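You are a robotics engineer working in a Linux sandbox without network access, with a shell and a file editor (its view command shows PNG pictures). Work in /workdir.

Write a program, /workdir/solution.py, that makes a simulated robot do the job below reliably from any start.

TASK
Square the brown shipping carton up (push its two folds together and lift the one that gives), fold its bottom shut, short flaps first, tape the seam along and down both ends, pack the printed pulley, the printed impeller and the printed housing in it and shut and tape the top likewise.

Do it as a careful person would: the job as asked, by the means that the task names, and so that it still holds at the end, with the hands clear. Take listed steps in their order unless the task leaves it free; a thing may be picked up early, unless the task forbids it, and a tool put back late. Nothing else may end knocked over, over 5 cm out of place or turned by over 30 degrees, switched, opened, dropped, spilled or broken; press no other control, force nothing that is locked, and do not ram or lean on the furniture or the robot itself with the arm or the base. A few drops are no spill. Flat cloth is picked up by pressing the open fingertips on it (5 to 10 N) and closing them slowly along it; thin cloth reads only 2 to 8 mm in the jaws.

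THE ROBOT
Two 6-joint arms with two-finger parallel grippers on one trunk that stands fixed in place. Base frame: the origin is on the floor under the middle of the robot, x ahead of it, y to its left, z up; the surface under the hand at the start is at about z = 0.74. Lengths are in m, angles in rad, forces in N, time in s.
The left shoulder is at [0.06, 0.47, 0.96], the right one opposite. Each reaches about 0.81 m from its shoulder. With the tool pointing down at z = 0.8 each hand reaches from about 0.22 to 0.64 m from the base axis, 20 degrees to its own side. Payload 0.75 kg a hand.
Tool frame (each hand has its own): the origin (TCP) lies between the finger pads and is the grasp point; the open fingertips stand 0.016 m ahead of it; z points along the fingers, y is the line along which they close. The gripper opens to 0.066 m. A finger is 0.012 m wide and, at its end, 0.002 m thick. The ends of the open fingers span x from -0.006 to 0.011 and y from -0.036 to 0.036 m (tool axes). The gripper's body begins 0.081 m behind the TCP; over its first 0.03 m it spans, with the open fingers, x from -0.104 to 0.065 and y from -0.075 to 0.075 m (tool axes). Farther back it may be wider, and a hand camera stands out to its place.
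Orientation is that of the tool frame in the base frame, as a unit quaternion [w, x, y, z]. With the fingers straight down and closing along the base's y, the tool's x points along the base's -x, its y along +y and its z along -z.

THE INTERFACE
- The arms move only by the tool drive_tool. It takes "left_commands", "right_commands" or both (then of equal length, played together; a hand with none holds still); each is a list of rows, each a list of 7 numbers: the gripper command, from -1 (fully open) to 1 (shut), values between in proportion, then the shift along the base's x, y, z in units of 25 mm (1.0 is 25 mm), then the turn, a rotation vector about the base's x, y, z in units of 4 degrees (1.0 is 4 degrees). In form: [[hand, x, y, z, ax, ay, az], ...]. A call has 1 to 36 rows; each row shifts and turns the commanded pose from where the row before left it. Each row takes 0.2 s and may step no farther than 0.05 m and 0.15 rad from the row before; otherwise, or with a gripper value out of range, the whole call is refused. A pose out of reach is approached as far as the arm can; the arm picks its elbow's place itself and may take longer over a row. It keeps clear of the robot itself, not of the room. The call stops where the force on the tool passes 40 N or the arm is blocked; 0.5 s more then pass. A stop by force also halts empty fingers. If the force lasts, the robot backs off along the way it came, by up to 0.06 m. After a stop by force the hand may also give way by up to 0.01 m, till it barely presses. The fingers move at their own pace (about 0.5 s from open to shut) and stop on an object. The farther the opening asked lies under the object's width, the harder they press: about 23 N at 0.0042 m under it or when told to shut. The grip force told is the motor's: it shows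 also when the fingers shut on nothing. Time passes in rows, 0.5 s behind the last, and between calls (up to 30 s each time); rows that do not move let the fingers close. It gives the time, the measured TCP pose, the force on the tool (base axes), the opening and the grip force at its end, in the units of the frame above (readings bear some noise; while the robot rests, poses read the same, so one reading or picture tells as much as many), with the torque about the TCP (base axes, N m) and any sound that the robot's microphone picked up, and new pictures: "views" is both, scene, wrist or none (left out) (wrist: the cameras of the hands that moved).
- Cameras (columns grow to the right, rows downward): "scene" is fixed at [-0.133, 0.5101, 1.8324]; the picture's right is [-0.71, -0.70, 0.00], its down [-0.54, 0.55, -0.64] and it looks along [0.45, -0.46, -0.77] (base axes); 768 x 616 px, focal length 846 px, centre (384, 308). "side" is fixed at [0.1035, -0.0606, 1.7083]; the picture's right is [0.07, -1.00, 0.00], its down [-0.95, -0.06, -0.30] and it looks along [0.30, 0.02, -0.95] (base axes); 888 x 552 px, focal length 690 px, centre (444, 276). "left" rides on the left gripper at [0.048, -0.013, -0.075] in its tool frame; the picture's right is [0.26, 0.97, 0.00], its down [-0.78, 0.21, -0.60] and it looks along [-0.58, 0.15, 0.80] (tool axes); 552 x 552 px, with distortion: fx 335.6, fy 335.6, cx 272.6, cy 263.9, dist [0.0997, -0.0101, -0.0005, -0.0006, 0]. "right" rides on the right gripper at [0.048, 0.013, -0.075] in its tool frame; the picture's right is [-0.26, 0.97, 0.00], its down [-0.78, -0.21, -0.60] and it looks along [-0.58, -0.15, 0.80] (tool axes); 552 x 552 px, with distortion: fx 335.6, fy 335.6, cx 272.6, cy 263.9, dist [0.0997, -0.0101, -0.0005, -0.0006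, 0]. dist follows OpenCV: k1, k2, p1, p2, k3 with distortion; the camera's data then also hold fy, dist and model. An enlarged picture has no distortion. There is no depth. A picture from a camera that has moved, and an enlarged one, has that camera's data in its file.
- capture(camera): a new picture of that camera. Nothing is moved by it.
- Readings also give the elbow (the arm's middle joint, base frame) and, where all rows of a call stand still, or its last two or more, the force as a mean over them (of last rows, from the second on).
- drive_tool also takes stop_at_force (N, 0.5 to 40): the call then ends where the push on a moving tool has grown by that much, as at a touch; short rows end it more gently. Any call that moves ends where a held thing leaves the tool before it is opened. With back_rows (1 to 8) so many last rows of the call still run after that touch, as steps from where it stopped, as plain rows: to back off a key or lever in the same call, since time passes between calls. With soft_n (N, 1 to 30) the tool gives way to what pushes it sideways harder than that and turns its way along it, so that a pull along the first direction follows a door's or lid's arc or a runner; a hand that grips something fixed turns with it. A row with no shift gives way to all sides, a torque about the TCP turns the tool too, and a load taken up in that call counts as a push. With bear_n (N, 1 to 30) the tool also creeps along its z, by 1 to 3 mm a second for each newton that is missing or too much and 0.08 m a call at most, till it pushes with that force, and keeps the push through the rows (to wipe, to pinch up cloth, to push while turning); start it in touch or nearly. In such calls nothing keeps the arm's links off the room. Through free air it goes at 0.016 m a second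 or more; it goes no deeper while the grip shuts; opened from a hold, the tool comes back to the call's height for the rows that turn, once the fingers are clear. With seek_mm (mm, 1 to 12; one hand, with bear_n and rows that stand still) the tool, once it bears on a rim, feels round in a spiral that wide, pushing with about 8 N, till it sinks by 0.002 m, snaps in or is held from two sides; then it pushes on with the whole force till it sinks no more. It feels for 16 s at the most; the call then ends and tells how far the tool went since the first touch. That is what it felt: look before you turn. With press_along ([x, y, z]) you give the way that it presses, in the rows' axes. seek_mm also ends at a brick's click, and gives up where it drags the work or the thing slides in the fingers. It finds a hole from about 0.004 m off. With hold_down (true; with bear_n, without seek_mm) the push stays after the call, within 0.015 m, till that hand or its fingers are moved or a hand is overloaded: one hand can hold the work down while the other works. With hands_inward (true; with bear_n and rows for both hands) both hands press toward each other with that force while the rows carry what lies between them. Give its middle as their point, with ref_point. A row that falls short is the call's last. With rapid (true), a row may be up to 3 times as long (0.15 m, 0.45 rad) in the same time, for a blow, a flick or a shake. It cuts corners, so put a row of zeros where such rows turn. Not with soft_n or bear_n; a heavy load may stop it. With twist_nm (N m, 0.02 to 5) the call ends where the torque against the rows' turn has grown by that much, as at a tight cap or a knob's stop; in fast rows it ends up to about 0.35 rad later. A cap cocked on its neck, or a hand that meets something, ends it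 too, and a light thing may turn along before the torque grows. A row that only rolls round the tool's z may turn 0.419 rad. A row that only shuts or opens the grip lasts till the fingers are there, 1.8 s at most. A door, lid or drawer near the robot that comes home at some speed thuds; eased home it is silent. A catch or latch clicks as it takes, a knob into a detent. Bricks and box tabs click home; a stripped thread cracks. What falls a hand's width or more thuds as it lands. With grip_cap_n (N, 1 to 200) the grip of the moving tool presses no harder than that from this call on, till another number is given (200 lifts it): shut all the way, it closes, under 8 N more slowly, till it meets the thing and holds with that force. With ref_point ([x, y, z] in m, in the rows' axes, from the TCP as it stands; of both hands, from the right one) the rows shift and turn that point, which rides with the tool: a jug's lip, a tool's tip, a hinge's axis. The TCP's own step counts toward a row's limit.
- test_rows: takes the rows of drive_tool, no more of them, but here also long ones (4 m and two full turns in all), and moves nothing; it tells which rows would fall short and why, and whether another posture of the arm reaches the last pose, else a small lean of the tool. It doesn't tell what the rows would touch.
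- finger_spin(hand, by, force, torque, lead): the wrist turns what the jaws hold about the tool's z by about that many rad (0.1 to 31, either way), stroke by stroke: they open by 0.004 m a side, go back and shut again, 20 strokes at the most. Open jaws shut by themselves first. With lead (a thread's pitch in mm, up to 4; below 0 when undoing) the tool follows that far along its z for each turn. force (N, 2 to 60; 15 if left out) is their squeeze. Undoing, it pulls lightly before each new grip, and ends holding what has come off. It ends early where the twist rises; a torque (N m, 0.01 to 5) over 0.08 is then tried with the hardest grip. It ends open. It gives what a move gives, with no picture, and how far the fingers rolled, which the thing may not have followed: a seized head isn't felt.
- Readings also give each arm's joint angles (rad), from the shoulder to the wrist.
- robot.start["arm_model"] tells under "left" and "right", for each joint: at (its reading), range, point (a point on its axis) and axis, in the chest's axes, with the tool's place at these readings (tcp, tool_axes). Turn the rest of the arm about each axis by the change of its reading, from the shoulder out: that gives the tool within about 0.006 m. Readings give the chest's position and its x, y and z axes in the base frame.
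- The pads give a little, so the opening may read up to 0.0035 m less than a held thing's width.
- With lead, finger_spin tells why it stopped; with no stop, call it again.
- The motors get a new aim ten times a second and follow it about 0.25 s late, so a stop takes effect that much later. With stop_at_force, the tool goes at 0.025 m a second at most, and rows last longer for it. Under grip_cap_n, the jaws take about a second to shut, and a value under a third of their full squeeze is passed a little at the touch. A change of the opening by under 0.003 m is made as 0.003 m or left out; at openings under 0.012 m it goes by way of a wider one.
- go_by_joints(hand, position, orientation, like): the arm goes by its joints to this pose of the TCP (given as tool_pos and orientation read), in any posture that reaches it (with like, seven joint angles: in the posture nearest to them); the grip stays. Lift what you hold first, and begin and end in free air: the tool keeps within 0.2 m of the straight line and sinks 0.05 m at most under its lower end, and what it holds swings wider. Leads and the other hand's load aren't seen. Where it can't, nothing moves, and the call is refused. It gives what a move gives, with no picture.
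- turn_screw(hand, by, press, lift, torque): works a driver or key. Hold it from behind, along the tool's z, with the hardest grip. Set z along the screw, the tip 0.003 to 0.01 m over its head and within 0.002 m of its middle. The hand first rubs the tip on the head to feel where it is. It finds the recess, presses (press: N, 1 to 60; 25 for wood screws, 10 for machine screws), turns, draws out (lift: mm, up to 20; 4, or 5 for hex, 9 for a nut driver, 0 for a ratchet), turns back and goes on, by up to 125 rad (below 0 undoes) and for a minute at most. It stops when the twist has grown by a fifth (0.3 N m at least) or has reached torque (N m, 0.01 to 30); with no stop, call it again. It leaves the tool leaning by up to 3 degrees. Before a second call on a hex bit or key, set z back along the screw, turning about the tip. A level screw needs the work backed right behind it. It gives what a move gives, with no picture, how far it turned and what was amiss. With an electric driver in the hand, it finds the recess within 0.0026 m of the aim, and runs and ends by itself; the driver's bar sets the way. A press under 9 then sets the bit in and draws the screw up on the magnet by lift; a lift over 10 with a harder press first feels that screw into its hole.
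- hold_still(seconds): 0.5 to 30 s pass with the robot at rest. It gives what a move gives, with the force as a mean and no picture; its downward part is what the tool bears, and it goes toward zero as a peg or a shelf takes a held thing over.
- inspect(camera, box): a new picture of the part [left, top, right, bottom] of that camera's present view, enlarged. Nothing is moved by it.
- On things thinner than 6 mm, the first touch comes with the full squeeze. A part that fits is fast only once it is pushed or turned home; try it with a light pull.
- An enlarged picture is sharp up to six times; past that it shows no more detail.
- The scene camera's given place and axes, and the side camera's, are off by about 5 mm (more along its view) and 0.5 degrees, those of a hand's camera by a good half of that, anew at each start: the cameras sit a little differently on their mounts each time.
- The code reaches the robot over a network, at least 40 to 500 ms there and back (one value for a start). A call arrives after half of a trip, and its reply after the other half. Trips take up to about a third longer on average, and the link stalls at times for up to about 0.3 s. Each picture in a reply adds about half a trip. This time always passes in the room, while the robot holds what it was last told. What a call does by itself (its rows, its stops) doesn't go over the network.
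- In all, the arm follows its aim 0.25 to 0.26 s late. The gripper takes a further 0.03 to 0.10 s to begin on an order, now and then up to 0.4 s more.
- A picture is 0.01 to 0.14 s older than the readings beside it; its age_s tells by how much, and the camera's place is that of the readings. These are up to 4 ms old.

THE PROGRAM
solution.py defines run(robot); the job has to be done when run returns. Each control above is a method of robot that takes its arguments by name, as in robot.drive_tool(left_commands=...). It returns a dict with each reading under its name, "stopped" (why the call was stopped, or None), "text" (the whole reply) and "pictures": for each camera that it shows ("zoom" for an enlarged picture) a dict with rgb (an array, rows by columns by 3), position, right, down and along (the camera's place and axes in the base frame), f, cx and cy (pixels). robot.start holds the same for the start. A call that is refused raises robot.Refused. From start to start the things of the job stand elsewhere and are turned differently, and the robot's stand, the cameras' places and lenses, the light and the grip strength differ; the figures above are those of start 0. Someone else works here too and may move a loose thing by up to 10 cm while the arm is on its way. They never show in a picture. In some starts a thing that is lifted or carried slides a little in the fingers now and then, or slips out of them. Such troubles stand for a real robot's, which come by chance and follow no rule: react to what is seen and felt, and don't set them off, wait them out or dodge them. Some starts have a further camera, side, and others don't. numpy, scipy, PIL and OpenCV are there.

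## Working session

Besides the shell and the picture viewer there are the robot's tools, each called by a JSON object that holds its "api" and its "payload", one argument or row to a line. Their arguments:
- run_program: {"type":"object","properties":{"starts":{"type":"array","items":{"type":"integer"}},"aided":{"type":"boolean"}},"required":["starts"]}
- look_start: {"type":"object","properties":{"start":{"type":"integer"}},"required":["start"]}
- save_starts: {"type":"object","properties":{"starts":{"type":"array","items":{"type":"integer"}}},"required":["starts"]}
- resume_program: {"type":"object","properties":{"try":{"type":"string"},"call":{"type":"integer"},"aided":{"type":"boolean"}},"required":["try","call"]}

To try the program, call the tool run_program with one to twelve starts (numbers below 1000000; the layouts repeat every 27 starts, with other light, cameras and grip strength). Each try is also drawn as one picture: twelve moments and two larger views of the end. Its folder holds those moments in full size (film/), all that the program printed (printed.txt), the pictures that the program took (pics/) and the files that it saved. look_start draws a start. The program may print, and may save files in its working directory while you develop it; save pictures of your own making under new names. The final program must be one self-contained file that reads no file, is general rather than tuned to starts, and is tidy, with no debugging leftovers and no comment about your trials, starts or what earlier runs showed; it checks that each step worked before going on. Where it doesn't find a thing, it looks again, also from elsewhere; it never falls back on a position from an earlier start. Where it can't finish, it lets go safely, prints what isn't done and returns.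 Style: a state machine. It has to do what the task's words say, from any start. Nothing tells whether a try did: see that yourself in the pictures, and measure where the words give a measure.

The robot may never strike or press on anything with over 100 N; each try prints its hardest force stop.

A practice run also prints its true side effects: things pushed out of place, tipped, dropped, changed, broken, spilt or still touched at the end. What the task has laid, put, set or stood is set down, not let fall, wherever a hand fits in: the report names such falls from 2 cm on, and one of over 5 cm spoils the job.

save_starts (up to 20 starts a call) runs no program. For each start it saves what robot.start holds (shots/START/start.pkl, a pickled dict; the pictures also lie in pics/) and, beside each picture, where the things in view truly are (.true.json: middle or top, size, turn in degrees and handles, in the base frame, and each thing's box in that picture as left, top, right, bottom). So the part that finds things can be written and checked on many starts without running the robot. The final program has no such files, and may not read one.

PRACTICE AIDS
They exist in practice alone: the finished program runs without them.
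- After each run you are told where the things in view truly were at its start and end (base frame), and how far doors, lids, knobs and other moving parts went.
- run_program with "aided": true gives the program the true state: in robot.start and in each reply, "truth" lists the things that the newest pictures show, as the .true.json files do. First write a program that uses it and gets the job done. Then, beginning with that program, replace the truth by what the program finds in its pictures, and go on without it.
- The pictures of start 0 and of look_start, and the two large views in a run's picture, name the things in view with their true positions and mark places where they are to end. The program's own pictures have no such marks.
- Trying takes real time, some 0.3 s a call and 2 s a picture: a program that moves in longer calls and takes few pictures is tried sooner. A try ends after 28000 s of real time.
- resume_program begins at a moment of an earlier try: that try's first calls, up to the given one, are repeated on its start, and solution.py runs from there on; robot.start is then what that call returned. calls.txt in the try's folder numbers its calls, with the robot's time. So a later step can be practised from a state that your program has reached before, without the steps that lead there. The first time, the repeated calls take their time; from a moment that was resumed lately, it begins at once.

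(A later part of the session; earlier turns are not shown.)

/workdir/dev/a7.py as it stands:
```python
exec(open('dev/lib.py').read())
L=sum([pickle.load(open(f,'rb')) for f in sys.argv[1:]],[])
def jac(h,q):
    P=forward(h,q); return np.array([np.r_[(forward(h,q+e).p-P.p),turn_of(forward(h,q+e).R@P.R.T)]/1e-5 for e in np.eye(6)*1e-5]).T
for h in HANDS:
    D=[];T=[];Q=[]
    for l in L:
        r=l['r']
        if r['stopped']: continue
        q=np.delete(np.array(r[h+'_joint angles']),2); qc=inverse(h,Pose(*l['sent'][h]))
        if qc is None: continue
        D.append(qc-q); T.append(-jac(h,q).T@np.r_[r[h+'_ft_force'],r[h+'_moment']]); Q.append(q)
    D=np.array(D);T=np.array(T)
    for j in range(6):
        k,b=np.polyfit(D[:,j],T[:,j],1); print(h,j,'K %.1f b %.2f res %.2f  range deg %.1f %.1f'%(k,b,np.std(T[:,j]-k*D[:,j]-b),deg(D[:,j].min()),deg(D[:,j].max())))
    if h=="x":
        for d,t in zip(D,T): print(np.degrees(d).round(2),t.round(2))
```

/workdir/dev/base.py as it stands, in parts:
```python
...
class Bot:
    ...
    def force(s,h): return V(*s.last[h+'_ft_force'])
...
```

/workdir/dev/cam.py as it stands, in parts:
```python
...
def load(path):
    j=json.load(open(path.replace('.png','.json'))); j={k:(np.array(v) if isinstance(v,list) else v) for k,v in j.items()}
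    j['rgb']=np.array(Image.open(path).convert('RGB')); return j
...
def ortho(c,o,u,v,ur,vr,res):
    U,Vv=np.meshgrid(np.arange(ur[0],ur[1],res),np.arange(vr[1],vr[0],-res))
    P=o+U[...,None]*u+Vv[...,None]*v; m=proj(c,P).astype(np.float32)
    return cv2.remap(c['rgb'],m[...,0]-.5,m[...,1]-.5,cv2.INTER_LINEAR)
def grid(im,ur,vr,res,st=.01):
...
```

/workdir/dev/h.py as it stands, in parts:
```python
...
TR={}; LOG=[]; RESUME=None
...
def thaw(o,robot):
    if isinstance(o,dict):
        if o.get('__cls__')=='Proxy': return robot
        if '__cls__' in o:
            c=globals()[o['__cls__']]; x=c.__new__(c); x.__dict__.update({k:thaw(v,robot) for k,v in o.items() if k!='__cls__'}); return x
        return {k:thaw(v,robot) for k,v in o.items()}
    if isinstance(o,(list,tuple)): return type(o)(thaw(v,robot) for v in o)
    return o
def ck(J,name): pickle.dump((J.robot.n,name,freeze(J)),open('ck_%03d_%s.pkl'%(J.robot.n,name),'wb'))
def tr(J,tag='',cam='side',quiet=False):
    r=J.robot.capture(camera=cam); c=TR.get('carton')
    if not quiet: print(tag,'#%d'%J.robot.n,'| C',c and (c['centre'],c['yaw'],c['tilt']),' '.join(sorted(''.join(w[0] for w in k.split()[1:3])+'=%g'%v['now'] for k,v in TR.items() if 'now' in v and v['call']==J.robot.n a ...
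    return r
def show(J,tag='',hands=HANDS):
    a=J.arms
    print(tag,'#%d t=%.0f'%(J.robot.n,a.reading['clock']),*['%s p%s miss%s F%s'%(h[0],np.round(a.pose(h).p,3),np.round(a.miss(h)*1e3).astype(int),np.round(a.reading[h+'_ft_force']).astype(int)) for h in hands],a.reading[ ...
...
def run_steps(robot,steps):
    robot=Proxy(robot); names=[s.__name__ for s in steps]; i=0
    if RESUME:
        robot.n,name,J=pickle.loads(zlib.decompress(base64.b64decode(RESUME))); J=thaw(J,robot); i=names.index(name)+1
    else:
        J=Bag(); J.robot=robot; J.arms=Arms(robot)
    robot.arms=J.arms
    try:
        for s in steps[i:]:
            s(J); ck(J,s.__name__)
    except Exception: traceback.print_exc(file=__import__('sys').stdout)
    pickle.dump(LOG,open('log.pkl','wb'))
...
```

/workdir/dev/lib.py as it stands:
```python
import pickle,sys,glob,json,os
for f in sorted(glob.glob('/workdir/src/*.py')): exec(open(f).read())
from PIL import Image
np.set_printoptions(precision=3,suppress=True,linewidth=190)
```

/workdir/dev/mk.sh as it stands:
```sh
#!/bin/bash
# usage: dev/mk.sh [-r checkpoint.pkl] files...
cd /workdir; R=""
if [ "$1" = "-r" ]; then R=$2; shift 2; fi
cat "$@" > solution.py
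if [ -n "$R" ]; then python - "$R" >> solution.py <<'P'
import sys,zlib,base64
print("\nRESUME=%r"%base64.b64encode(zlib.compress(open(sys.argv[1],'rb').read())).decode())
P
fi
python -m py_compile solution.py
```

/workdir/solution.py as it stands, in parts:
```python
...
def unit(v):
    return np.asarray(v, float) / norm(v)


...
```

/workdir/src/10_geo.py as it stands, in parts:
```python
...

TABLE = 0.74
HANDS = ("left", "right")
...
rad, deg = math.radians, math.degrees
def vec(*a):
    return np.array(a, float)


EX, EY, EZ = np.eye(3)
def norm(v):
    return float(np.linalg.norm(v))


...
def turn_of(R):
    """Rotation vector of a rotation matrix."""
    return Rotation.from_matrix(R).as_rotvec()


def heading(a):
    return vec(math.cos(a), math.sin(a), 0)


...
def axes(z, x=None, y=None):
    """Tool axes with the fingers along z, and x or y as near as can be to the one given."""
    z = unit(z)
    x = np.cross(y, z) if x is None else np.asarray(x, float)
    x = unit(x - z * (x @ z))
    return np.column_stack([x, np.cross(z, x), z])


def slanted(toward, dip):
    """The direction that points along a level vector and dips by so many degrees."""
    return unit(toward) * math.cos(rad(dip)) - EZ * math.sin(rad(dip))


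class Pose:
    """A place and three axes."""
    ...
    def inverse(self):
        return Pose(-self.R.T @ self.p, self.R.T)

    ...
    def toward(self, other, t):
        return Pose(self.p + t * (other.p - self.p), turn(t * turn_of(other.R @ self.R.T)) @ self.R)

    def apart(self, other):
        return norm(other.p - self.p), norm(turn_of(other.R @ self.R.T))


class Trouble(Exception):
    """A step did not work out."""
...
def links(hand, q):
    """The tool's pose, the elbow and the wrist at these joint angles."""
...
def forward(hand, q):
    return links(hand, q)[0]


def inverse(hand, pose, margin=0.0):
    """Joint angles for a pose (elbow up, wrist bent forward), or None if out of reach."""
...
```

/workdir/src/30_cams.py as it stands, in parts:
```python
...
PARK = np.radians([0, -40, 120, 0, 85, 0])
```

{"api": "resume_program", "payload": {
  "try": "016_start15",
  "call": 9
}}

```text
start 15: the program ran to its end; ended at 77 s after 28 calls; force stops 6, the hardest at 52 N; side effects: order carton back is still touched; picture: runs/018_start15/film.png
truly, at the start (base frame, m): brown shipping carton middle [0.37, -0.095, 0.742], turned -90.0 degrees; printed pulley middle [0.282, 0.121, 0.755], turned -2.0 degrees; brown shipping carton inside top [0.325, -0.095, 0.818], turned -90.0 degrees; printed impeller middle [0.585, 0.117, 0.754], turned 124.0 degrees; printed housing middle [0.429, 0.256, 0.757], turned -140.0 degrees; brown shipping carton left wall middle [0.37, -0.06, 0.748], turned to 2.0 degrees (shut 90.0, open 0.0); brown shipping carton left bottom flap middle [0.285, -0.06, 0.748], turned to 0.0 degrees (shut 90.0, open 0.0); brown shipping carton front bottom flap middle [0.281, -0.095, 0.742], turned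 to 0.0 degrees (shut 90.0, open 0.0); brown shipping carton back wall middle [0.37, -0.245, 0.751], turned to 178.0 degrees (shut 90.0, open 0.0); brown shipping carton back bottom flap middle [0.281, -0.245, 0.751], turned to 0.0 degrees (shut 90.0, open 0.0); brown shipping carton left top flap middle [0.455, -0.06, 0.748], turned to 0.0 degrees (shut 90.0, open 0.0); brown shipping carton front top flap middle [0.459, -0.095, 0.742], turned to 0.0 degrees (shut 90.0, open 0.0); brown shipping carton right wall middle [0.37, -0.28, 0.744], turned to 2.0 degrees (shut 90.0, open 0.0); brown shipping carton back top flap middle [0.459, -0.245, 0.751], turned to 0.0 degrees (shut 90.0, open 0.0); brown shipping carton right bottom flap middle [0.285, -0.28, 0.744], turned to -0.0 degrees (shut 90.0, open 0.0); brown shipping carton right top flap middle [0.455, -0.28, 0.744], turned to -0.0 degrees (shut 90.0, open 0.0)
truly, at the end (base frame, m): printed pulley middle [0.282, 0.121, 0.755], turned -2.0 degrees; brown shipping carton inside top [0.334, -0.09, 0.819], turned -90.0 degrees; printed impeller middle [0.585, 0.117, 0.754], turned 124.0 degrees; printed housing middle [0.429, 0.256, 0.757], turned -140.0 degrees; brown shipping carton back wall middle [0.378, -0.24, 0.751], turned to 178.0 degrees (shut 90.0, open 0.0); brown shipping carton right wall middle [0.378, -0.275, 0.744], turned to 2.0 degrees (shut 90.0, open 0.0); brown shipping carton back bottom flap middle [0.289, -0.239, 0.751], turned to 0.0 degrees (shut 90.0, open 0.0); brown shipping carton back top flap middle [0.467, -0.24, 0.751], turned to 0.0 degrees (shut 90.0, open 0.0); brown shipping carton right bottom flap middle [0.293, -0.274, 0.744], turned to 0.1 degrees (shut 90.0, open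 0.0); brown shipping carton right top flap middle [0.463, -0.275, 0.744], turned to 0.1 degrees (shut 90.0, open 0.0); brown shipping carton front bottom flap middle [0.29, -0.089, 0.743], turned to -0.0 degrees (shut 90.0, open 0.0); brown shipping carton front top flap middle [0.468, -0.09, 0.743], turned to 0.0 degrees (shut 90.0, open 0.0); brown shipping carton left wall middle [0.379, -0.055, 0.749], turned to 2.0 degrees (shut 90.0, open 0.0); red scrap tray middle [0.49, 0.38, 0.754], turned -90.0 degrees; brown shipping carton left bottom flap middle [0.294, -0.054, 0.749], turned to 0.0 degrees (shut 90.0, open 0.0); brown shipping carton left top flap middle [0.464, -0.055, 0.749], turned to 0.0 degrees (shut 90.0, open 0.0)
truly, parts that move: brown shipping carton left wall turns from 90 (shut) to 0 (open) degrees: 2 at the start, 2 to 2 on the way, 2 at the end; brown shipping carton left bottom flap turns from 90 (shut) to 0 (open) degrees: 0 at the start, 0 to 0 on the way, 0 at the end; brown shipping carton front bottom flap turns from 90 (shut) to 0 (open) degrees: 0 at the start, 0 to 0 on the way, -0 at the end; brown shipping carton back wall turns from 90 (shut) to 0 (open) degrees: 178 at the start, 178 to 178 on the way, 178 at the end; brown shipping carton back bottom flap turns from 90 (shut) to 0 (open) degrees: 0 at the start, 0 to 0 on the way, 0 at the end; brown shipping carton left top flap turns from 90 (shut) to 0 (open) degrees: 0 at the start, 0 to 0 on the way, 0 at the end; brown shipping carton front top flap turns from 90 (shut) to 0 (open) degrees: 0 at the start, 0 to 0 on the way, 0 at the end; brown shipping carton right wall turns from 90 (shut) to 0 (open) degrees: 2 at the start, 2 to 2 on the way, 2 at the end
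 0.04 [ 0.4 -0.4 -1.1 -0.   0.2  0.2] [ 0.4 -0.1 -1.2 -0.1 -0.   0.6]
-0.04 [-0.2 -1.1  0.3 -0.  -0.6 -0.2] [ 0.1 -0.8 -0.3 -0.2  0.2  0.4]
 0.04 [ 0.2 -0.4 -1.5 -0.3  0.4 -0.1] [ 0.  -1.  -0.4 -0.1 -0.2  0.4]
-0.04 [ 0.1 -1.7 -0.8 -0.4  0.1 -0.2] [ 0.  -2.4  0.3 -0.5 -0.2 -0.1]
 0.04 [ 0.2 -0.5 -1.3  0.2  0.4 -0. ] [ 0.1 -0.3 -1.  -0.2  0.2  0.4]
-0.04 [-0.3 -1.8  0.2 -0.6 -0.1 -0.3] [-0.2 -2.   0.4 -0.5  0.1 -0.4]
 #23 t=59 l p[0.331 0.401 0.759] miss[1 1 4] F[-6  4 30] r p[ 0.369 -0.22   0.767] miss[-1  0  2] F[-3 -3 18] 
 #37 t=77 l p[0.332 0.402 0.759] miss[0 0 0] F[0 1 2] r p[ 0.377 -0.216  0.77 ] miss[0 0 0] F[3 3 1] stopped in row 3 (left hand): the force on the tool passed its limit at 40 N (the readings are from after the stop); the commanded pose is now the measured one
```

```bash
cd /workdir; sed -i 's/^    if h==.left.:/    if h=="x":/' dev/a7.py; python dev/a7.py runs/018_start15/log.pkl;  python dev/a7.py runs/017_start15/log.pkl
```

```text
left 0 K 79.6 b -0.13 res 1.12  range deg -0.9 1.3
left 1 K 127.9 b 2.06 res 1.14  range deg -1.9 1.4
left 2 K 58.4 b 0.17 res 1.71  range deg -1.5 0.7
left 3 K 15.8 b -0.11 res 0.37  range deg -1.0 1.1
left 4 K 45.6 b -0.28 res 1.61  range deg -2.2 0.4
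left 5 K 13.2 b -0.00 res 0.09  range deg -1.4 0.5
right 0 K 68.4 b -0.04 res 1.10  range deg -0.9 0.4
right 1 K 102.8 b 1.97 res 1.52  range deg -2.4 1.6
right 2 K 213.0 b 1.70 res 1.18  range deg -1.3 0.8
right 3 K 3.1 b -0.18 res 0.37  range deg -1.4 0.7
right 4 K 0.1 b -0.20 res 1.70  range deg -0.8 1.3
right 5 K 6.0 b -0.04 res 0.11  range deg -0.8 0.8
left 0 K -31.6 b -0.02 res 0.95  range deg -0.8 0.3
left 1 K -13.3 b -0.66 res 0.84  range deg -2.1 -0.1
left 2 K 192.1 b 1.70 res 1.84  range deg -1.8 0.5
left 3 K 19.7 b -0.12 res 0.62  range deg -0.5 1.2
left 4 K -203.3 b 0.40 res 1.75  range deg -0.4 0.6
left 5 K 14.0 b 0.02 res 0.07  range deg -0.6 0.4
right 0 K -46.6 b -0.00 res 0.93  range deg -0.5 0.4
right 1 K 1.4 b -0.32 res 0.92  range deg -2.1 0.3
right 2 K 176.0 b 1.48 res 1.64  range deg -2.1 0.3
right 3 K 47.2 b -0.17 res 0.54  range deg -0.3 1.0
right 4 K -34.3 b -0.19 res 1.83  range deg -0.6 0.4
right 5 K 15.0 b -0.02 res 0.09  range deg -0.5 0.9
```

```bash
cd /workdir; cat > dev/a7.py <<'E'
exec(open('dev/lib.py').read())
def jac(h,q):
    P=forward(h,q); return np.array([np.r_[(forward(h,q+e).p-P.p),turn_of(forward(h,q+e).R@P.R.T)]/1e-5 for e in np.eye(6)*1e-5]).T
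rows=[]
for f in sys.argv[1:]:
  ok=True
  for l in pickle.load(open(f,'rb')):
    r=l['r']
    if r['stopped']: ok=False
    if not ok: continue
    for h in HANDS:
        q=np.delete(np.array(r[h+'_joint angles']),2); qc=inverse(h,Pose(*l['sent'][h]))
        rows.append((h,q,qc-q,np.r_[r[h+'_ft_force'],r[h+'_moment']],jac(h,q),l['n']))
for h,q,d,W,J,n in rows[-24:]:
    print(h[0],n,np.degrees(d).round(1),W.round(1),(-J[:3].T@W[:3]).round(1),(-J.T@W).round(1))
print(r['text'])
E
python dev/a7.py runs/017_start15/log.pkl runs/018_start15/log.pkl
```

```text
l 12 [ 0.3 -0.1 -0.1 -0.1 -0.5 -0.3] [ 0.5  0.2  3.1 -0.1  0.1  0.1] [0.1 0.8 1.2 0.1 0.3 0. ] [ 0.2  0.7  1.2 -0.   0.2 -0.1]
r 12 [ 0.4 -0.  -0.1 -0.1 -0.5 -0.5] [ 1.3  0.   3.1  0.1  0.  -0.1] [0.1 0.8 1.4 0.  0.5 0. ] [ 0.2  0.7  1.4 -0.1  0.4 -0.2]
l 13 [ 0.4 -0.4 -1.1 -0.   0.2  0.2] [-6.6  2.2 -4.3  0.  -0.2 -0. ] [ 0.2 -0.8 -3.2  0.1 -1.6  0. ] [ 0.2 -0.7 -3.1  0.1 -1.4  0. ]
r 13 [ 0.4 -0.1 -1.2 -0.1 -0.   0.6] [-5.  -3.6 -4.9 -0.1 -0.1  0.1] [ 0.6 -1.1 -3.1  0.5 -1.4  0. ] [ 0.5 -1.  -3.1  0.6 -1.3  0.1]
l 14 [-0.2 -1.1  0.3 -0.  -0.6 -0.2] [ 6.  -3.   3.4 -0.1  0.2  0.1] [-0.7  0.6  2.8 -0.2  1.5  0. ] [-0.5  0.4  2.6 -0.4  1.3 -0.1]
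r 14 [ 0.1 -0.8 -0.3 -0.2  0.2  0.4] [ 5.5  1.9  3.   0.   0.1 -0. ] [-0.3  0.5  2.5 -0.2  1.3  0. ] [-0.3  0.4  2.4 -0.2  1.2 -0. ]
l 15 [ 0.3 -0.4 -1.5 -0.8  0.1  0.5] [-15.9   5.6  -3.1  -0.    0.   -0.1] [ 1.9 -1.2 -3.6 -0.5 -3.3  0. ] [ 1.9 -1.2 -3.6 -0.6 -3.3  0.1]
r 15 [ 0.1 -0.5 -1.3 -0.9  0.   0.6] [-14.3  -5.6  -2.3   0.    0.1   0.1] [ 2.  -0.9 -3.2 -0.3 -3.   0. ] [ 1.9 -1.  -3.3 -0.3 -3.   0.1]
l 16 [ 0.2 -0.4 -1.5 -0.3  0.4 -0.1] [ 3.4 -1.4  1.8 -0.1  0.2  0. ] [-0.4  1.   1.2  0.3  0.8  0. ] [-0.4  0.9  1.1  0.1  0.7  0. ]
r 16 [ 0.  -1.  -0.4 -0.1 -0.2  0.4] [-16.9  -7.5  -2.8  -0.1  -0.1   0. ] [ 2.4 -1.3 -3.9 -0.3 -3.7  0. ] [ 2.3 -1.3 -3.9 -0.2 -3.6  0. ]
l 17 [ 0.1 -1.7 -0.8 -0.4  0.1 -0.2] [13.4 -6.1 -0.5 -0.   0.   0.2] [-2.9 -1.   2.  -0.2  2.8  0. ] [-2.7 -1.   1.9 -0.2  2.7 -0.1]
r 17 [ 0.  -2.4  0.3 -0.5 -0.2 -0.1] [19.   6.3  1.7  0.1  0.1 -0.2] [-2.5  0.2  3.7  0.3  3.8  0. ] [-2.3  0.2  3.6  0.2  3.7 -0.1]
l 18 [ 0.3 -1.9  0.2 -0.4  0.2 -0.4] [ 2.9 -8.7 -2.7 -0.2  0.1 -0. ] [-1.8 -1.5  1.2  0.5  1.8  0. ] [-1.8 -1.4  1.4  0.4  2.  -0.1]
r 18 [ 0.2 -1.4 -0.  -0.5  0.3 -0.5] [ 3.5  8.5 -2.   0.2  0.1  0. ] [-1.6 -1.1  1.6  0.6  1.8  0. ] [-1.6 -1.   1.7  0.5  1.9 -0.1]
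l 19 [ 0.2 -0.5 -1.3  0.2  0.4 -0. ] [-0.8  9.7  0.   0.   0.  -0.3] [ 2.6  0.5 -1.9 -0.8 -1.6  0. ] [ 2.3  0.4 -2.  -0.7 -1.4  0.1]
r 19 [ 0.1 -0.3 -1.  -0.2  0.2  0.4] [-1.7 -7.3 -0.6 -0.1 -0.   0.1] [ 1.6  0.  -1.8 -0.8 -1.2  0. ] [ 1.5 -0.1 -1.9 -0.7 -1.2  0.1]
l 20 [-0.3 -1.8  0.2 -0.6 -0.1 -0.3] [  3.3 -10.5  -2.9  -0.    0.1   0.2] [-2.4 -1.8  1.5  0.6  2.2  0. ] [-2.2 -1.8  1.5  0.4  2.  -0.1]
r 20 [-0.2 -2.   0.4 -0.5  0.1 -0.4] [ 2.3  9.4 -2.6  0.1  0.  -0.2] [-2.3 -1.5  1.5  0.4  1.9  0. ] [-2.2 -1.4  1.5  0.3  1.8 -0.1]
l 21 [-0.4 -1.2  0.3  0.7 -0.2 -0.2] [ 8.4 -1.2 -0.2  0.   0.1  0. ] [ 0.2  0.5  3.1 -0.4  1.6  0. ] [ 0.2  0.4  3.  -0.4  1.5 -0. ]
r 21 [-0.2 -1.5  0.1  0.5 -0.4  0.3] [ 8.2  5.3 -1.3 -0.1  0.   0.1] [ 0.4  0.1  3.  -0.3  1.9  0. ] [ 0.3 -0.   2.9 -0.2  1.7  0.1]
l 22 [-0.2 -0.1  0.2  0.6 -0.3 -0.6] [ 2.4  0.4  2.9  0.   0.1 -0. ] [ 0.3  1.1  1.5 -0.2  0.4  0. ] [ 0.2  1.1  1.4 -0.1  0.3  0. ]
r 22 [-0.2 -0.2 -0.   0.7 -0.1 -0.6] [ 2.3  1.7  3.9 -0.   0.  -0.1] [ 0.1  2.   2.1 -0.3  0.5  0. ] [ 0.1  1.9  2.  -0.3  0.5 -0.1]
l 23 [ 0.3  0.8  0.1  1.  -0.8 -0.6] [-6.4  4.5 29.5  0.4 -0.   0.1] [ 0.7  6.4  0.1  0.  -1.9  0. ] [ 0.8  6.4  0.1  0.1 -1.6 -0.1]
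r 23 [-0.   0.3 -0.1  0.1 -0.5 -0. ] [-3.2 -3.1 17.6 -0.2  0.3  0.1] [ 0.1  6.1  1.8 -0.3 -0.6  0. ] [ 0.   5.8  1.4 -0.2 -1.   0. ]
clock: 76.8
left_tool_pos: [0.3218, 0.4, 0.7573]
left_orientation: [0.117, 0.72, 0.668, -0.145]
left_ft_force: [-0.5, 0.8, 2.4]
left_mean force: [-14.48, 10.56, 31.8]
left_moment: [-0.01, 0.19, -0.06]
left_finger_gap: 0.0659
left_finger_force: 0.1
left_joint angles: [-0.009, 0.351, 0.0, 2.405, 0.733, 0.571, -2.316]
left_elbow: [0.2191, 0.4709, 1.221]
right_tool_pos: [0.3775, -0.2126, 0.7724]
right_orientation: [0.139, -0.684, 0.706, 0.115]
right_ft_force: [2.6, 2.7, 0.8]
right_mean force: [-4.19, -7.04, 7.51]
right_moment: [-0.09, 0.08, -0.04]
right_finger_gap: 0.0659
right_finger_force: 0.1
right_joint angles: [0.543, 0.459, 0.0, 2.058, 0.646, 0.485, -1.552]
right_elbow: [0.2201, -0.3741, 1.2019]
left joints allow a turn about the tool's z of: [0.698, -5.236]
right joints allow a turn about the tool's z of: [4.538, -1.396]
chest position: [-0.0002, -0.0, 0.9599]
chest axes: [[1.0, 0.0, 0.0001], [0.0, 1.0, 0.0001], [-0.0001, -0.0001, 1.0]]
stops so far: 6, the hardest at 52 N
stopped in row 3 (left hand): the force on the tool passed its limit at 40 N (the readings are from after the stop); the commanded pose is now the measured one
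```

```bash
cd /workdir; cat > dev/a7.py <<'E'
exec(open('dev/lib.py').read())
def jac(h,q):
    P=forward(h,q); return np.array([np.r_[(forward(h,q+e).p-P.p),turn_of(forward(h,q+e).R@P.R.T)]/1e-5 for e in np.eye(6)*1e-5]).T
L={l['n']:l for l in pickle.load(open('runs/016_start15/log.pkl','rb'))}
def get(l,h):
    r=l['r']; q=np.delete(np.array(r[h+'_joint angles']),2); qc=inverse(h,Pose(*l['sent'][h])); return qc-q,-jac(h,q).T@np.r_[r[h+'_ft_force'],r[h+'_moment']],q
for h,a,b in(('right',16,18),('left',31,33),('right',31,33),('left',35,37),('right',35,37)):
    d0,t0,q0=get(L[a],h); d1,t1,q1=get(L[b],h); print(h[0],np.degrees(d1-d0).round(2),(t1-t0).round(2),((t1-t0)/(d1-d0)).round(0),np.degrees(q1-q0).round(1))
E
python dev/a7.py
```

```text
r [ 0.11  1.47 -0.36  0.24 -0.84 -0.25] [ 0.42  3.59 -2.22  0.04 -2.05  0.05] [211. 139. 352.  10. 139. -10.] [-0.1  0.1  0.   0.6 -0.6 -0.6]
l [ 0.11  0.82 -0.1   0.29 -0.83 -0.51] [ 0.    4.53  0.01  0.1  -1.01 -0.12] [  0. 316.  -3.  19.  69.  14.] [-0.1  0.2 -0.2  0.1 -0.1  0. ]
r [ 0.06  0.9   0.1  -0.44 -0.3   0.48] [ 0.53  3.74  0.6  -0.19 -1.07  0.28] [526. 238. 354.  24. 202.  33.] [-0.1  0.6 -0.5  1.2 -0.2 -1.8]
l [ 0.86  0.19 -0.37  0.16  0.65 -0.35] [ 1.29  0.16 -1.54  0.5  -0.39 -0.3 ] [ 86.  49. 242. 185. -35.  49.] [ 0.3  1.8 -3.7 -1.3  2.   2.8]
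r [ 2.95 -0.33 -0.23  1.51 -0.16 -0.06] [ 3.29 -0.08 -1.64  1.58  0.66  0.04] [  64.   15.  408.   60. -229.  -37.] [-0.1 -0.3  0.6  1.1 -0.8  0.7]
```

```bash
cd /workdir
cat > src/20_arms.py <<'E'
# -------------------------------------------------------------------- arms

OPEN, SHUT = -1.0, 1.0
ROW_SHIFT, ROW_TURN, ROWS = 0.045, 0.14, 36
DRAG = np.radians([0.2, 0.65, 0.6, 0.2, 0.25, 0.3])  # how far friction keeps each joint behind its command
STIFFNESS = vec(70, 280, 260, 22, 65, 13)  # of the joints, N m a rad
SAG = 9.0  # the arm hangs under its command as if this force pulled at the wrist


def opening(width):
    """The gripper command for this gap between the fingers."""
    return 1 - 2 * min(width / 0.066, 1)


def torques(hand, q, push):
    """The joint torques that hold the arm up and make the fingertips push with this force."""
    def work(q):
        tool, _, wrist = links(hand, q)
        return (tool @ (EZ * TIP)) @ (push + EZ) + SAG * wrist[2]

    here = work(q)
    return vec(*((work(q + step) - here) / 1e-5 for step in np.eye(6) * 1e-5))


class Arms:
    """Moves the hands to true poses: the joints' zero errors, their give and their friction are made up for."""

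    def __init__(self, robot):
        self.robot, self.reading = robot, robot.start
        self.zero = {hand: np.zeros(6) for hand in HANDS}
        self.grip = {hand: OPEN if self.gap(hand) > 0.06 else SHUT for hand in HANDS}
        self.sent, self.aim, self.lead, self.trim, self.push, self.anchored = {}, {}, {}, {}, {}, {}
        for hand in HANDS:
            self.restart(hand)

    def restart(self, hand):
        """The robot's command has fallen back to about where the hand is."""
        self.sent[hand], self.aim[hand], self.anchored[hand] = self.told_pose(hand), self.joints(hand), False
        self.lead[hand], self.trim[hand], self.push[hand] = np.zeros(6), np.zeros(6), np.zeros(3)

    def command(self, hand):
        """The pose to ask for, so that the joints get to their aim and the hand pushes as it should."""
        q = self.aim[hand]
        give = torques(hand, q, self.push[hand]) / STIFFNESS
        return forward(hand, q - self.zero[hand] + self.lead[hand] + self.trim[hand] + give)

    def anchor(self, hand, q):
        """Goes to these joint angles by an absolute command, so that later steps count from a known pose."""
        self.restart(hand)
        self.aim[hand] = q
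        pose = self.command(hand)
        x, y, z, w = Rotation.from_matrix(pose.R).as_quat().tolist()
        self.reading = self.robot.go_by_joints(hand=hand, position=pose.p.tolist(), orientation=[w, x, y, z],
                                               like=np.insert(q - self.zero[hand], 2, 0).tolist())
        self.sent[hand], self.anchored[hand] = pose, True
        if self.reading["stopped"]:
            self.restart(hand)

    def set_zero(self, hand, zero):
        self.aim[hand] = self.aim[hand] + zero - self.zero[hand]
        self.zero[hand] = zero

    def told_pose(self, hand):
        w, x, y, z = self.reading[hand + "_orientation"]
        return Pose(self.reading[hand + "_tool_pos"], Rotation.from_quat([x, y, z, w]).as_matrix())

    def told_joints(self, hand):
        return np.delete(np.array(self.reading[hand + "_joint angles"], float), 2)

    def joints(self, hand):
        return self.told_joints(hand) + self.zero[hand]

    def pose(self, hand):
        return forward(hand, self.joints(hand))

    def goal(self, hand):
        return forward(hand, self.aim[hand])

    def miss(self, hand):
        """How far the hand stands from its goal."""
        return self.pose(hand).p - self.goal(hand).p

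    def gap(self, hand):
        return self.reading[hand + "_finger_gap"]

    @staticmethod
    def solve(hand, pose):
        q = inverse(hand, pose)
        if q is None:
            raise Trouble("the %s hand cannot reach %s" % (hand, np.round(pose.p, 3)))
        return q

    def play(self, tracks, push=None, rest=0, **options):
        """Plays lists of joint angles, one a row, while the pushes change to those given. False after a stop."""
        moving = max(len(track) for track in tracks.values())
        ramps = {hand: np.linspace(self.push[hand], (push or {}).get(hand, self.push[hand]), moving + 1)[1:]
                 for hand in tracks}
        for first in range(0, moving + rest, ROWS):
            commands = {}
            for hand, track in tracks.items():
                rows = commands[hand + "_commands"] = []
                for i in range(first, min(moving + rest, first + ROWS)):
                    q = track[min(i, len(track) - 1)]
                    self.lead[hand] = np.clip(self.lead[hand] + 4 * (q - self.aim[hand]), -DRAG, DRAG)
                    self.trim[hand] = self.trim[hand] * math.exp(-norm(q - self.aim[hand]) / 0.7)
                    self.aim[hand], self.push[hand] = q, ramps[hand][min(i, moving - 1)]
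                    was, now = self.sent[hand], self.command(hand)
                    shift, angle = was.apart(now)
                    self.sent[hand] = now = was.toward(now, 1 / max(1, shift / 0.0495, angle / 0.149))
                    rows.append([self.grip[hand], *((now.p - was.p) / 0.025).tolist(),
                                 *(turn_of(now.R @ was.R.T) / rad(4)).tolist()])
            self.reading = self.robot.drive_tool(**commands, **options)
            if self.reading["stopped"]:
                for hand in tracks:
                    self.restart(hand)
                return False
        return True

    def follow(self, paths, step=ROW_SHIFT, twist=ROW_TURN, **options):
        """The hands pass through their lists of poses together, on straight lines."""
        last = {hand: self.goal(hand) for hand in paths}
        tracks = {hand: [] for hand in paths}
        for i in range(max(len(path) for path in paths.values())):
            goals = {hand: path[min(i, len(path) - 1)] for hand, path in paths.items()}
            spans = [last[hand].apart(goals[hand]) for hand in paths]
            count = max(1, *(math.ceil(max(shift / step, angle / twist)) for shift, angle in spans))
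            for hand in paths:
                tracks[hand] += [self.solve(hand, last[hand].toward(goals[hand], (k + 1) / count)) for k in range(count)]
            last = goals
        return self.play(tracks, **options)

    def move(self, goals, **options):
        return self.follow({hand: [goal] for hand, goal in goals.items()}, **options)

    def shift(self, shifts, **options):
        return self.move({hand: self.goal(hand) + shift for hand, shift in shifts.items()}, **options)

    def swing(self, goals, **options):
        """The hands go to poses, or to joint angles, by their joints."""
        tracks = {}
        for hand, goal in goals.items():
            start, end = self.aim[hand], self.solve(hand, goal) if isinstance(goal, Pose) else goal
            ts = np.linspace(0, 1, 21)
            poses = [forward(hand, start + t * (end - start)) for t in ts]
            spans = [a.apart(b) for a, b in zip(poses, poses[1:])]
            least = np.abs(end - start).max() / 20 / 0.2 + 1e-6
            cost = np.cumsum([0] + [max(shift / ROW_SHIFT, angle / ROW_TURN, least) for shift, angle in spans])
            marks = np.linspace(0, cost[-1], math.ceil(cost[-1]) + 1)[1:]
            tracks[hand] = [start + t * (end - start) for t in np.interp(marks, cost, ts)]
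        return self.play(tracks, **options)

    def press(self, push, rows=4, **options):
        """The hands keep their aims and change how they push."""
        return self.play({hand: [self.aim[hand]] * rows for hand in push}, push=push, **options)

    def set_grip(self, grips, **options):
        self.grip.update(grips)
        return self.play({hand: [self.aim[hand]] * 2 for hand in grips}, **options)

    def settle(self, hands, within=0.0015, tries=3):
        """Corrects what is left of the joints' errors, in free air."""
        for _ in range(tries):
            off = [hand for hand in hands if norm(self.miss(hand)) > within]
            if not off:
                break
            for hand in off:
                error = self.aim[hand] - self.joints(hand)
                error[np.abs(error) < rad(0.1)] = 0
                self.trim[hand] = self.trim[hand] + error
                self.lead[hand] = np.where(error * self.lead[hand] < 0, 0.5 * DRAG * np.sign(error), self.lead[hand])
            self.play({hand: [self.aim[hand]] for hand in off})


E
sed -i 's/^TABLE = 0.74/TABLE = 0.74\nTIP = 0.016  # from the grasp point to the fingertips/' src/10_geo.py
cat > dev/e8.py <<'E'
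def flat(J):
    c=TR['carton']; return vec(*c['centre'][:2],TABLE),-heading(rad(c['yaw']))
def tipat(R,p,corner=vec(0,0,0)): return Pose(p-R@(corner+EZ*TIP),R)
def drag(J):
    A=J.arms
    for h in HANDS: A.anchor(h,PARK)
    tr(J,'start'); c,a=flat(J)
    R=axes(slanted(vec(.5,1,0),75),y=vec(1,-.5,0))
    p=c-a*.07+EZ*.009
    A.swing({'right':tipat(R,p+EZ*.04)}); show(J,'over',['right']); A.settle(['right']); show(J,'settled',['right'])
    A.move({'right':tipat(R,p)},step=.01); show(J,'down',['right'])
    A.press({'right':-EZ*10}); show(J,'pressed',['right'])
    A.shift({'right':vec(0,.09,0)},step=.015); show(J,'dragged',['right'])
    A.shift({'right':vec(0,-.005,.06)},step=.02,push={'right':EZ*0}); tr(J,'lifted')
    A.swing({'right':PARK})
def toggle(J):
    A=J.arms
    def grasp(kind,el,toward):
        if kind=='two': return OPEN,axes(slanted(toward,el),x=-EZ),vec(.006,0,0),.012*math.sin(rad(el))
        R=axes(slanted(toward,el),x=-EX); return SHUT,R,vec(0,-.002*np.sign(R[2,1]),0),.004*math.sin(rad(el))
    for L,Rr,zr in((('two',60),('two',60),.003),(('thin',52),('two',60),.003),(('thin',52),('thin',52),.007),(('two',60),('two',52),.0)):
        tr(J,'--- %s %s %g'%(L,Rr,zr),'scene'); c,a=flat(J)
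        gl,RL,cl,dl=grasp(*L,-a); gr,RR,cr,dr=grasp(*Rr,a); A.grip.update(left=gl,right=gr)
        pl=c+a*.11; pr=c-a*.26
        def at(d,z,up=0): return {'left':tipat(RL,pl+a*(d+dl)+EZ*z,cl),'right':tipat(RR,pr-a*(d+dr)+EZ*(z+zr+up),cr)}
        def zs(t): print(t,'z',[round(1e3*((A.pose(h)@(k+EZ*TIP))[2]-TABLE),1) for h,k in zip(HANDS,(cl,cr))],end=' '); show(J)
        A.swing(at(.008,.08)); A.move(at(.008,.012),step=.025); A.settle(HANDS); zs('over')
        A.move(at(.008,0),step=.004,push={'left':-EZ*3}); A.move(at(0,0),step=.004); zs('touch')
        def sq(f): return {'left':-a*f-EZ*4,'right':a*f}
        A.press(sq(14)); zs('14N')
        A.move(at(0,0,.03),step=.006); tr(J,'lifted','scene')
        for f in(20,26,32):
            if TR['carton left wall']['now']>4: break
            ok=A.press(sq(f)); zs('%dN'%f); tr(J,'','scene')
            if not ok: break
        A.move(at(0,0,0),step=.006,push=sq(3)); A.move(at(.02,.0),push={h:EZ*0 for h in HANDS}); A.move(at(.02,.1))
        for h in HANDS:
            if not A.anchored[h]: A.anchor(h,A.aim[h])
def run(robot): run_steps(robot,[calibrate,drag,toggle])
E
dev/mk.sh -r runs/016_start15/ck_009_calibrate.pkl src/*.py dev/h.py dev/e8.py
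python - <<'E'
s=open('/workdir/dev/h.py').read()
s=s.replace("J=thaw(J,robot); i=","J=thaw(J,robot); A=Arms(robot); A.__dict__.update(J.arms.__dict__); J.arms=A; i=")
open('/workdir/dev/h.py','w').write(s)
E
dev/mk.sh -r runs/016_start15/ck_009_calibrate.pkl src/*.py dev/h.py dev/e8.py
```

```text
(no output)
```

{"api": "resume_program", "payload": {
  "try": "016_start15",
  "call": 9,
  "aided": true
}}

```text
start 15: the program ran to its end; ended at 35 s after 3 calls; force stops 0; side effects: none; picture: runs/019_start15/film.png
truly, at the start (base frame, m): brown shipping carton middle [0.37, -0.095, 0.742], turned -90.0 degrees; printed pulley middle [0.282, 0.121, 0.755], turned -2.0 degrees; brown shipping carton inside top [0.325, -0.095, 0.818], turned -90.0 degrees; printed impeller middle [0.585, 0.117, 0.754], turned 124.0 degrees; printed housing middle [0.429, 0.256, 0.757], turned -140.0 degrees; brown shipping carton left wall middle [0.37, -0.06, 0.748], turned to 2.0 degrees (shut 90.0, open 0.0); brown shipping carton left bottom flap middle [0.285, -0.06, 0.748], turned to 0.0 degrees (shut 90.0, open 0.0); brown shipping carton front bottom flap middle [0.281, -0.095, 0.742], turned to 0.0 degrees (shut 90.0, open 0.0); brown shipping carton back wall middle [0.37, -0.245, 0.751], turned to 178.0 degrees (shut 90.0, open 0.0); brown shipping carton back bottom flap middle [0.281, -0.245, 0.751], turned to 0.0 degrees (shut 90.0, open 0.0); brown shipping carton left top flap middle [0.455, -0.06, 0.748], turned to 0.0 degrees (shut 90.0, open 0.0); brown shipping carton front top flap middle [0.459, -0.095, 0.742], turned to 0.0 degrees (shut 90.0, open 0.0); brown shipping carton right wall middle [0.37, -0.28, 0.744], turned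 to 2.0 degrees (shut 90.0, open 0.0); brown shipping carton back top flap middle [0.459, -0.245, 0.751], turned to 0.0 degrees (shut 90.0, open 0.0); brown shipping carton right bottom flap middle [0.285, -0.28, 0.744], turned to -0.0 degrees (shut 90.0, open 0.0); brown shipping carton right top flap middle [0.455, -0.28, 0.744], turned to -0.0 degrees (shut 90.0, open 0.0)
truly, at the end (base frame, m): printed pulley middle [0.282, 0.121, 0.755], turned -2.0 degrees; brown shipping carton inside top [0.325, -0.095, 0.818], turned -90.0 degrees; printed impeller middle [0.585, 0.117, 0.754], turned 124.0 degrees; printed housing middle [0.429, 0.256, 0.757], turned -140.0 degrees; thumb nut middle [0.424, 0.587, 0.834], turned -90.0 degrees; extruder cover middle [0.44, 0.63, 0.831], turned -90.0 degrees; idler lever middle [0.422, 0.628, 0.811], turned -90.0 degrees; blue tape gun middle [0.424, -0.485, 0.769], turned 8.0 degrees; brown shipping carton right bottom flap middle [0.285, -0.28, 0.744], turned to -0.0 degrees (shut 90.0, open 0.0); brown shipping carton back bottom flap middle [0.281, -0.245, 0.751], turned to 0.0 degrees (shut 90.0, open 0.0); brown shipping carton right wall middle [0.37, -0.28, 0.744], turned to 2.0 degrees (shut 90.0, open 0.0); brown shipping carton back wall middle [0.37, -0.245, 0.751], turned to 178.0 degrees (shut 90.0, open 0.0); red scrap tray middle [0.49, 0.38, 0.754], turned -90.0 degrees; brown shipping carton right top flap middle [0.455, -0.28, 0.744], turned to -0.0 degrees (shut 90.0, open 0.0)
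truly, parts that move: brown shipping carton left wall turns from 90 (shut) to 0 (open) degrees: 2 at the start, 2 to 2 on the way, 2 at the end; brown shipping carton left bottom flap turns from 90 (shut) to 0 (open) degrees: 0 at the start, 0 to 0 on the way, 0 at the end; brown shipping carton front bottom flap turns from 90 (shut) to 0 (open) degrees: 0 at the start, 0 to 0 on the way, 0 at the end; brown shipping carton back wall turns from 90 (shut) to 0 (open) degrees: 178 at the start, 178 to 178 on the way, 178 at the end; brown shipping carton back bottom flap turns from 90 (shut) to 0 (open) degrees: 0 at the start, 0 to 0 on the way, 0 at the end; brown shipping carton left top flap turns from 90 (shut) to 0 (open) degrees: 0 at the start, 0 to 0 on the way, 0 at the end; brown shipping carton front top flap turns from 90 (shut) to 0 (open) degrees: 0 at the start, 0 to 0 on the way, 0 at the end; brown shipping carton right wall turns from 90 (shut) to 0 (open) degrees: 2 at the start, 2 to 2 on the way, 2 at the end
start #12 | C None rw=2
Traceback (most recent call last):
  File "solution.py", line 541, in run_steps
    s(J); ck(J,s.__name__)
    ~^^^
  File "solution.py", line 559, in drag
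    tr(J,'start'); c,a=flat(J)
                       ~~~~^^^
  File "solution.py", line 554, in flat
    c=TR['carton']; return vec(*c['centre'][:2],TABLE),-heading(rad(c['yaw']))
      ~~^^^^^^^^^^
KeyError: 'carton'
```

```bash
cd /workdir; sed 's/np.float64//g' runs/019_start15/printed.txt | head -34
```

```text
start #12 | C None rw=2
Traceback (most recent call last):
  File "solution.py", line 541, in run_steps
    s(J); ck(J,s.__name__)
    ~^^^
  File "solution.py", line 559, in drag
    tr(J,'start'); c,a=flat(J)
                       ~~~~^^^
  File "solution.py", line 554, in flat
    c=TR['carton']; return vec(*c['centre'][:2],TABLE),-heading(rad(c['yaw']))
      ~~^^^^^^^^^^
KeyError: 'carton'
```

```bash
cd /workdir; cat > dev/a8.py <<'E'
import sys; sys.path.insert(0,'dev'); from cam import *
v=load('runs/016_start15/pics/013_side.png')
ur,vr,res=(-.15,.30),(-.15,.15),.0004
im=ortho(v,np.array([.37,-.095,.751]),np.array([0,-1,0.]),np.array([1,0,0.]),ur,vr,res)
Image.fromarray(grid(im,ur,vr,res)).save('pics/m.png')
E
python dev/a8.py
```

```text
(no output)
```

View /workdir/pics/m.png

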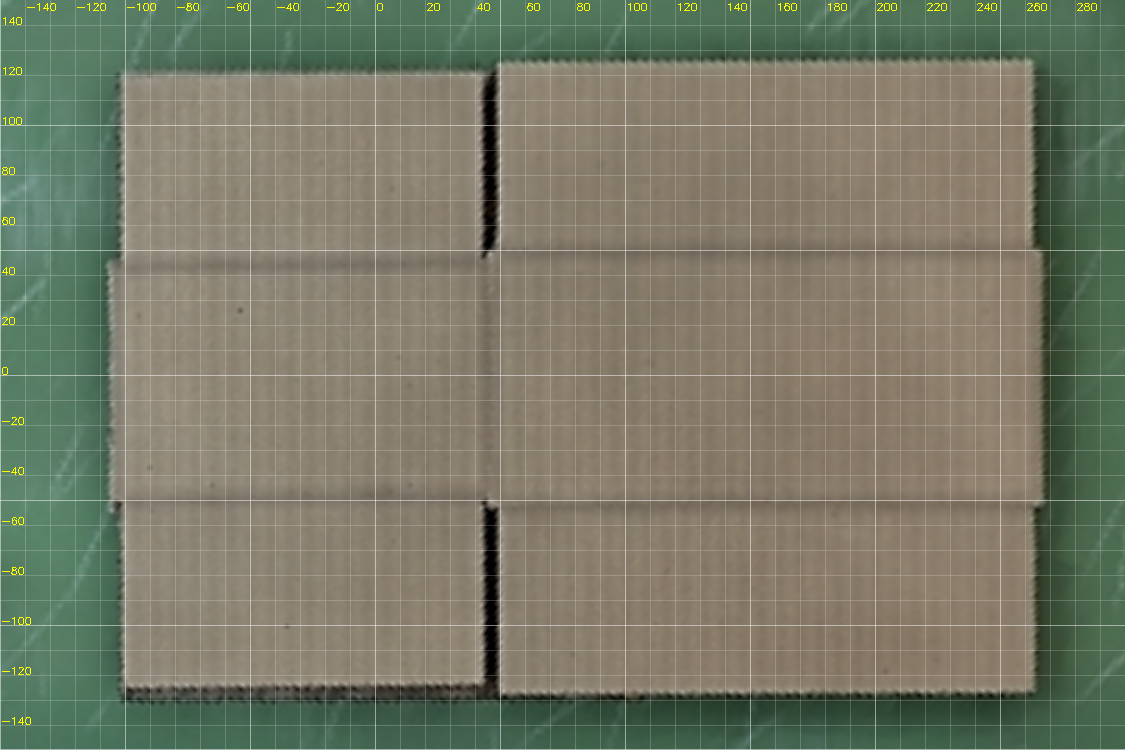

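```bash
cd /workdir; cat > src/40_carton.py <<'E'
# ------------------------------------------------------------------ carton

LONG, WIDE, FLAP, CARD = 0.22, 0.15, 0.075, 0.0035
WALLS = ("front", "left", "back", "right")
SHORT_WALLS, LONG_WALLS = ("left", "right"), ("front", "back")
CREASE = {"front": 0.0513, "back": 0.0513, "left": 0.0475, "right": 0.0475}  # from a wall's middle to its flaps
TOP, BOTTOM = 1, -1


class Carton:
    """The carton's pose and shape. Its x runs to the left wall, y to the back wall and z to the top flaps.

    The angle between the front and the left wall is its square; a flap's angle is 0 in line with its wall and
    90 when shut. Both are in degrees.
    """

    def __init__(self, pose, square=90.0, flaps=None):
        self.pose, self.square = pose, square
        self.flaps = dict(flaps or {(wall, end): 0.0 for wall in WALLS for end in (TOP, BOTTOM)})

    def copy(self):
        return Carton(self.pose, self.square, self.flaps)

    def wall(self, name):
        """A wall's middle, its level direction and its outward normal in the carton's axes, and its length."""
        slant = vec(-math.cos(rad(self.square)), math.sin(rad(self.square)), 0)
        sign = 1 if name in ("front", "left") else -1
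        if name in LONG_WALLS:
            middle, along, length = -sign * slant * WIDE / 2, sign * EX, LONG
        else:
            middle, along, length = sign * EX * LONG / 2, sign * slant, WIDE
        out = vec(along[1], -along[0], 0)
        return middle + out * CARD / 2, along, out, length

    def hinge(self, name, end):
        """The middle of a flap's crease, its wall's outward normal and the way the unfolded flap points."""
        middle, _, out, _ = self.wall(name)
        return self.pose @ (middle + EZ * end * CREASE[name]), self.pose.R @ out, self.pose.R[:, 2] * end

    def panels(self):
        """The corners of the walls and flaps."""
        quads = {}
        for name in WALLS:
            middle, along, out, length = self.wall(name)
            side, rise = along * (length + CARD) / 2, EZ * CREASE[name]
            quads[name] = [middle - side - rise, middle + side - rise, middle + side + rise, middle - side + rise]
            for end in (TOP, BOTTOM):
                angle, root, side = rad(self.flaps[name, end]), middle + rise * end, along * (length / 2 - 0.003)
                reach = (EZ * end * math.cos(angle) - out * math.sin(angle)) * FLAP
                quads[name, end] = [root - side, root + side, root + side + reach, root - side + reach]
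        return {key: self.pose @ np.array(quad) for key, quad in quads.items()}


E
cat >> dev/h.py <<'E'
def truth_carton(since,old=None):
    C=old.copy() if old else Carton(Pose(np.zeros(3),np.eye(3))); C.pose=Pose(np.zeros(3),np.eye(3)); pts={}
    for k,t in TR.items():
        w=k.split()
        if w[0]!='carton' or t['call']<since or 'centre' not in t: continue
        if len(w)==1: pts['front']=t['centre']
        elif w[2]=='wall': pts[w[1]]=t['centre']; C.square=180-t['now'] if w[1]=='back' else t['now']
        else: key=(w[1],TOP if w[2]=='top' else BOTTOM); pts[key]=t['centre']; C.flaps[key]=t['now']
    Q=C.panels(); a=np.array([Q[k].mean(0) for k in pts]); b=np.array([pts[k] for k in pts])
    if len(a)<3 or np.linalg.svd(a-a.mean(0))[1][1]<.01: return None
    R=Rotation.align_vectors(b-b.mean(0),a-a.mean(0))[0].as_matrix(); C.pose=Pose(b.mean(0)-R@a.mean(0),R); C.res=np.abs(C.pose@a-b).max()
    return C
def cs(C):
    return 'C%s x%s z%s sq=%.0f bot(f,l,b,r)=%s top=%s'%(C.pose.p.round(3),C.pose.R[:,0].round(2),C.pose.R[:,2].round(2),C.square,[round(C.flaps[w,BOTTOM]) for w in WALLS],[round(C.flaps[w,TOP]) for w in WALLS])
def tr(J,tag='',cams=('side',),quiet=False):
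    n=J.robot.n+1
    for cam in cams: J.robot.capture(camera=cam)
    C=truth_carton(n,getattr(J,'C',None))
    if C is None: J.robot.capture(camera='scene'); C=truth_carton(n,getattr(J,'C',None))
    if C: J.C=C
    if not quiet: print(tag,'#%d'%J.robot.n,cs(C)+(' RES %.3f'%C.res if C.res>.002 else '') if C else 'not seen')
    return J.C
E
python - <<'E'
s=open('/workdir/dev/e8.py').read()
s=s.replace("c=TR['carton']; return vec(*c['centre'][:2],TABLE),-heading(rad(c['yaw']))","c=J.C.panels()['front'].mean(0); return vec(*c[:2],TABLE),unit(J.C.pose.R[:,0]*vec(1,1,0))")
s=s.replace(",'scene')",")").replace("TR['carton left wall']['now']","J.C.square")
open('/workdir/dev/e8.py','w').write(s)
E
dev/mk.sh -r runs/016_start15/ck_009_calibrate.pkl src/*.py dev/h.py dev/e8.py
cat > dev/t.py <<'E'
exec(open('solution.py').read())
for t in json.load(open('shots/0/pics/000_side.true.json'))['things'] if (json:=__import__('json')) else 0: t['call']=1; TR[t['name'].replace('brown shipping ','')]=t
C=truth_carton(0); print(cs(C),C.res)
E
sed -i 's/^for t in json.*things.\] if .* else 0:/import json\nfor t in json.load(open("shots\/0\/pics\/000_side.true.json"))["things"]:/' dev/t.py; python dev/t.py
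```

```text
C[ 0.412 -0.187  0.746] x[-0.15  0.99 -0.  ] z[0.99 0.15 0.  ] sq=2 bot(f,l,b,r)=[0, 0, 0, 0] top=[0, 0, 0, 0] 0.0005394328754536049
```

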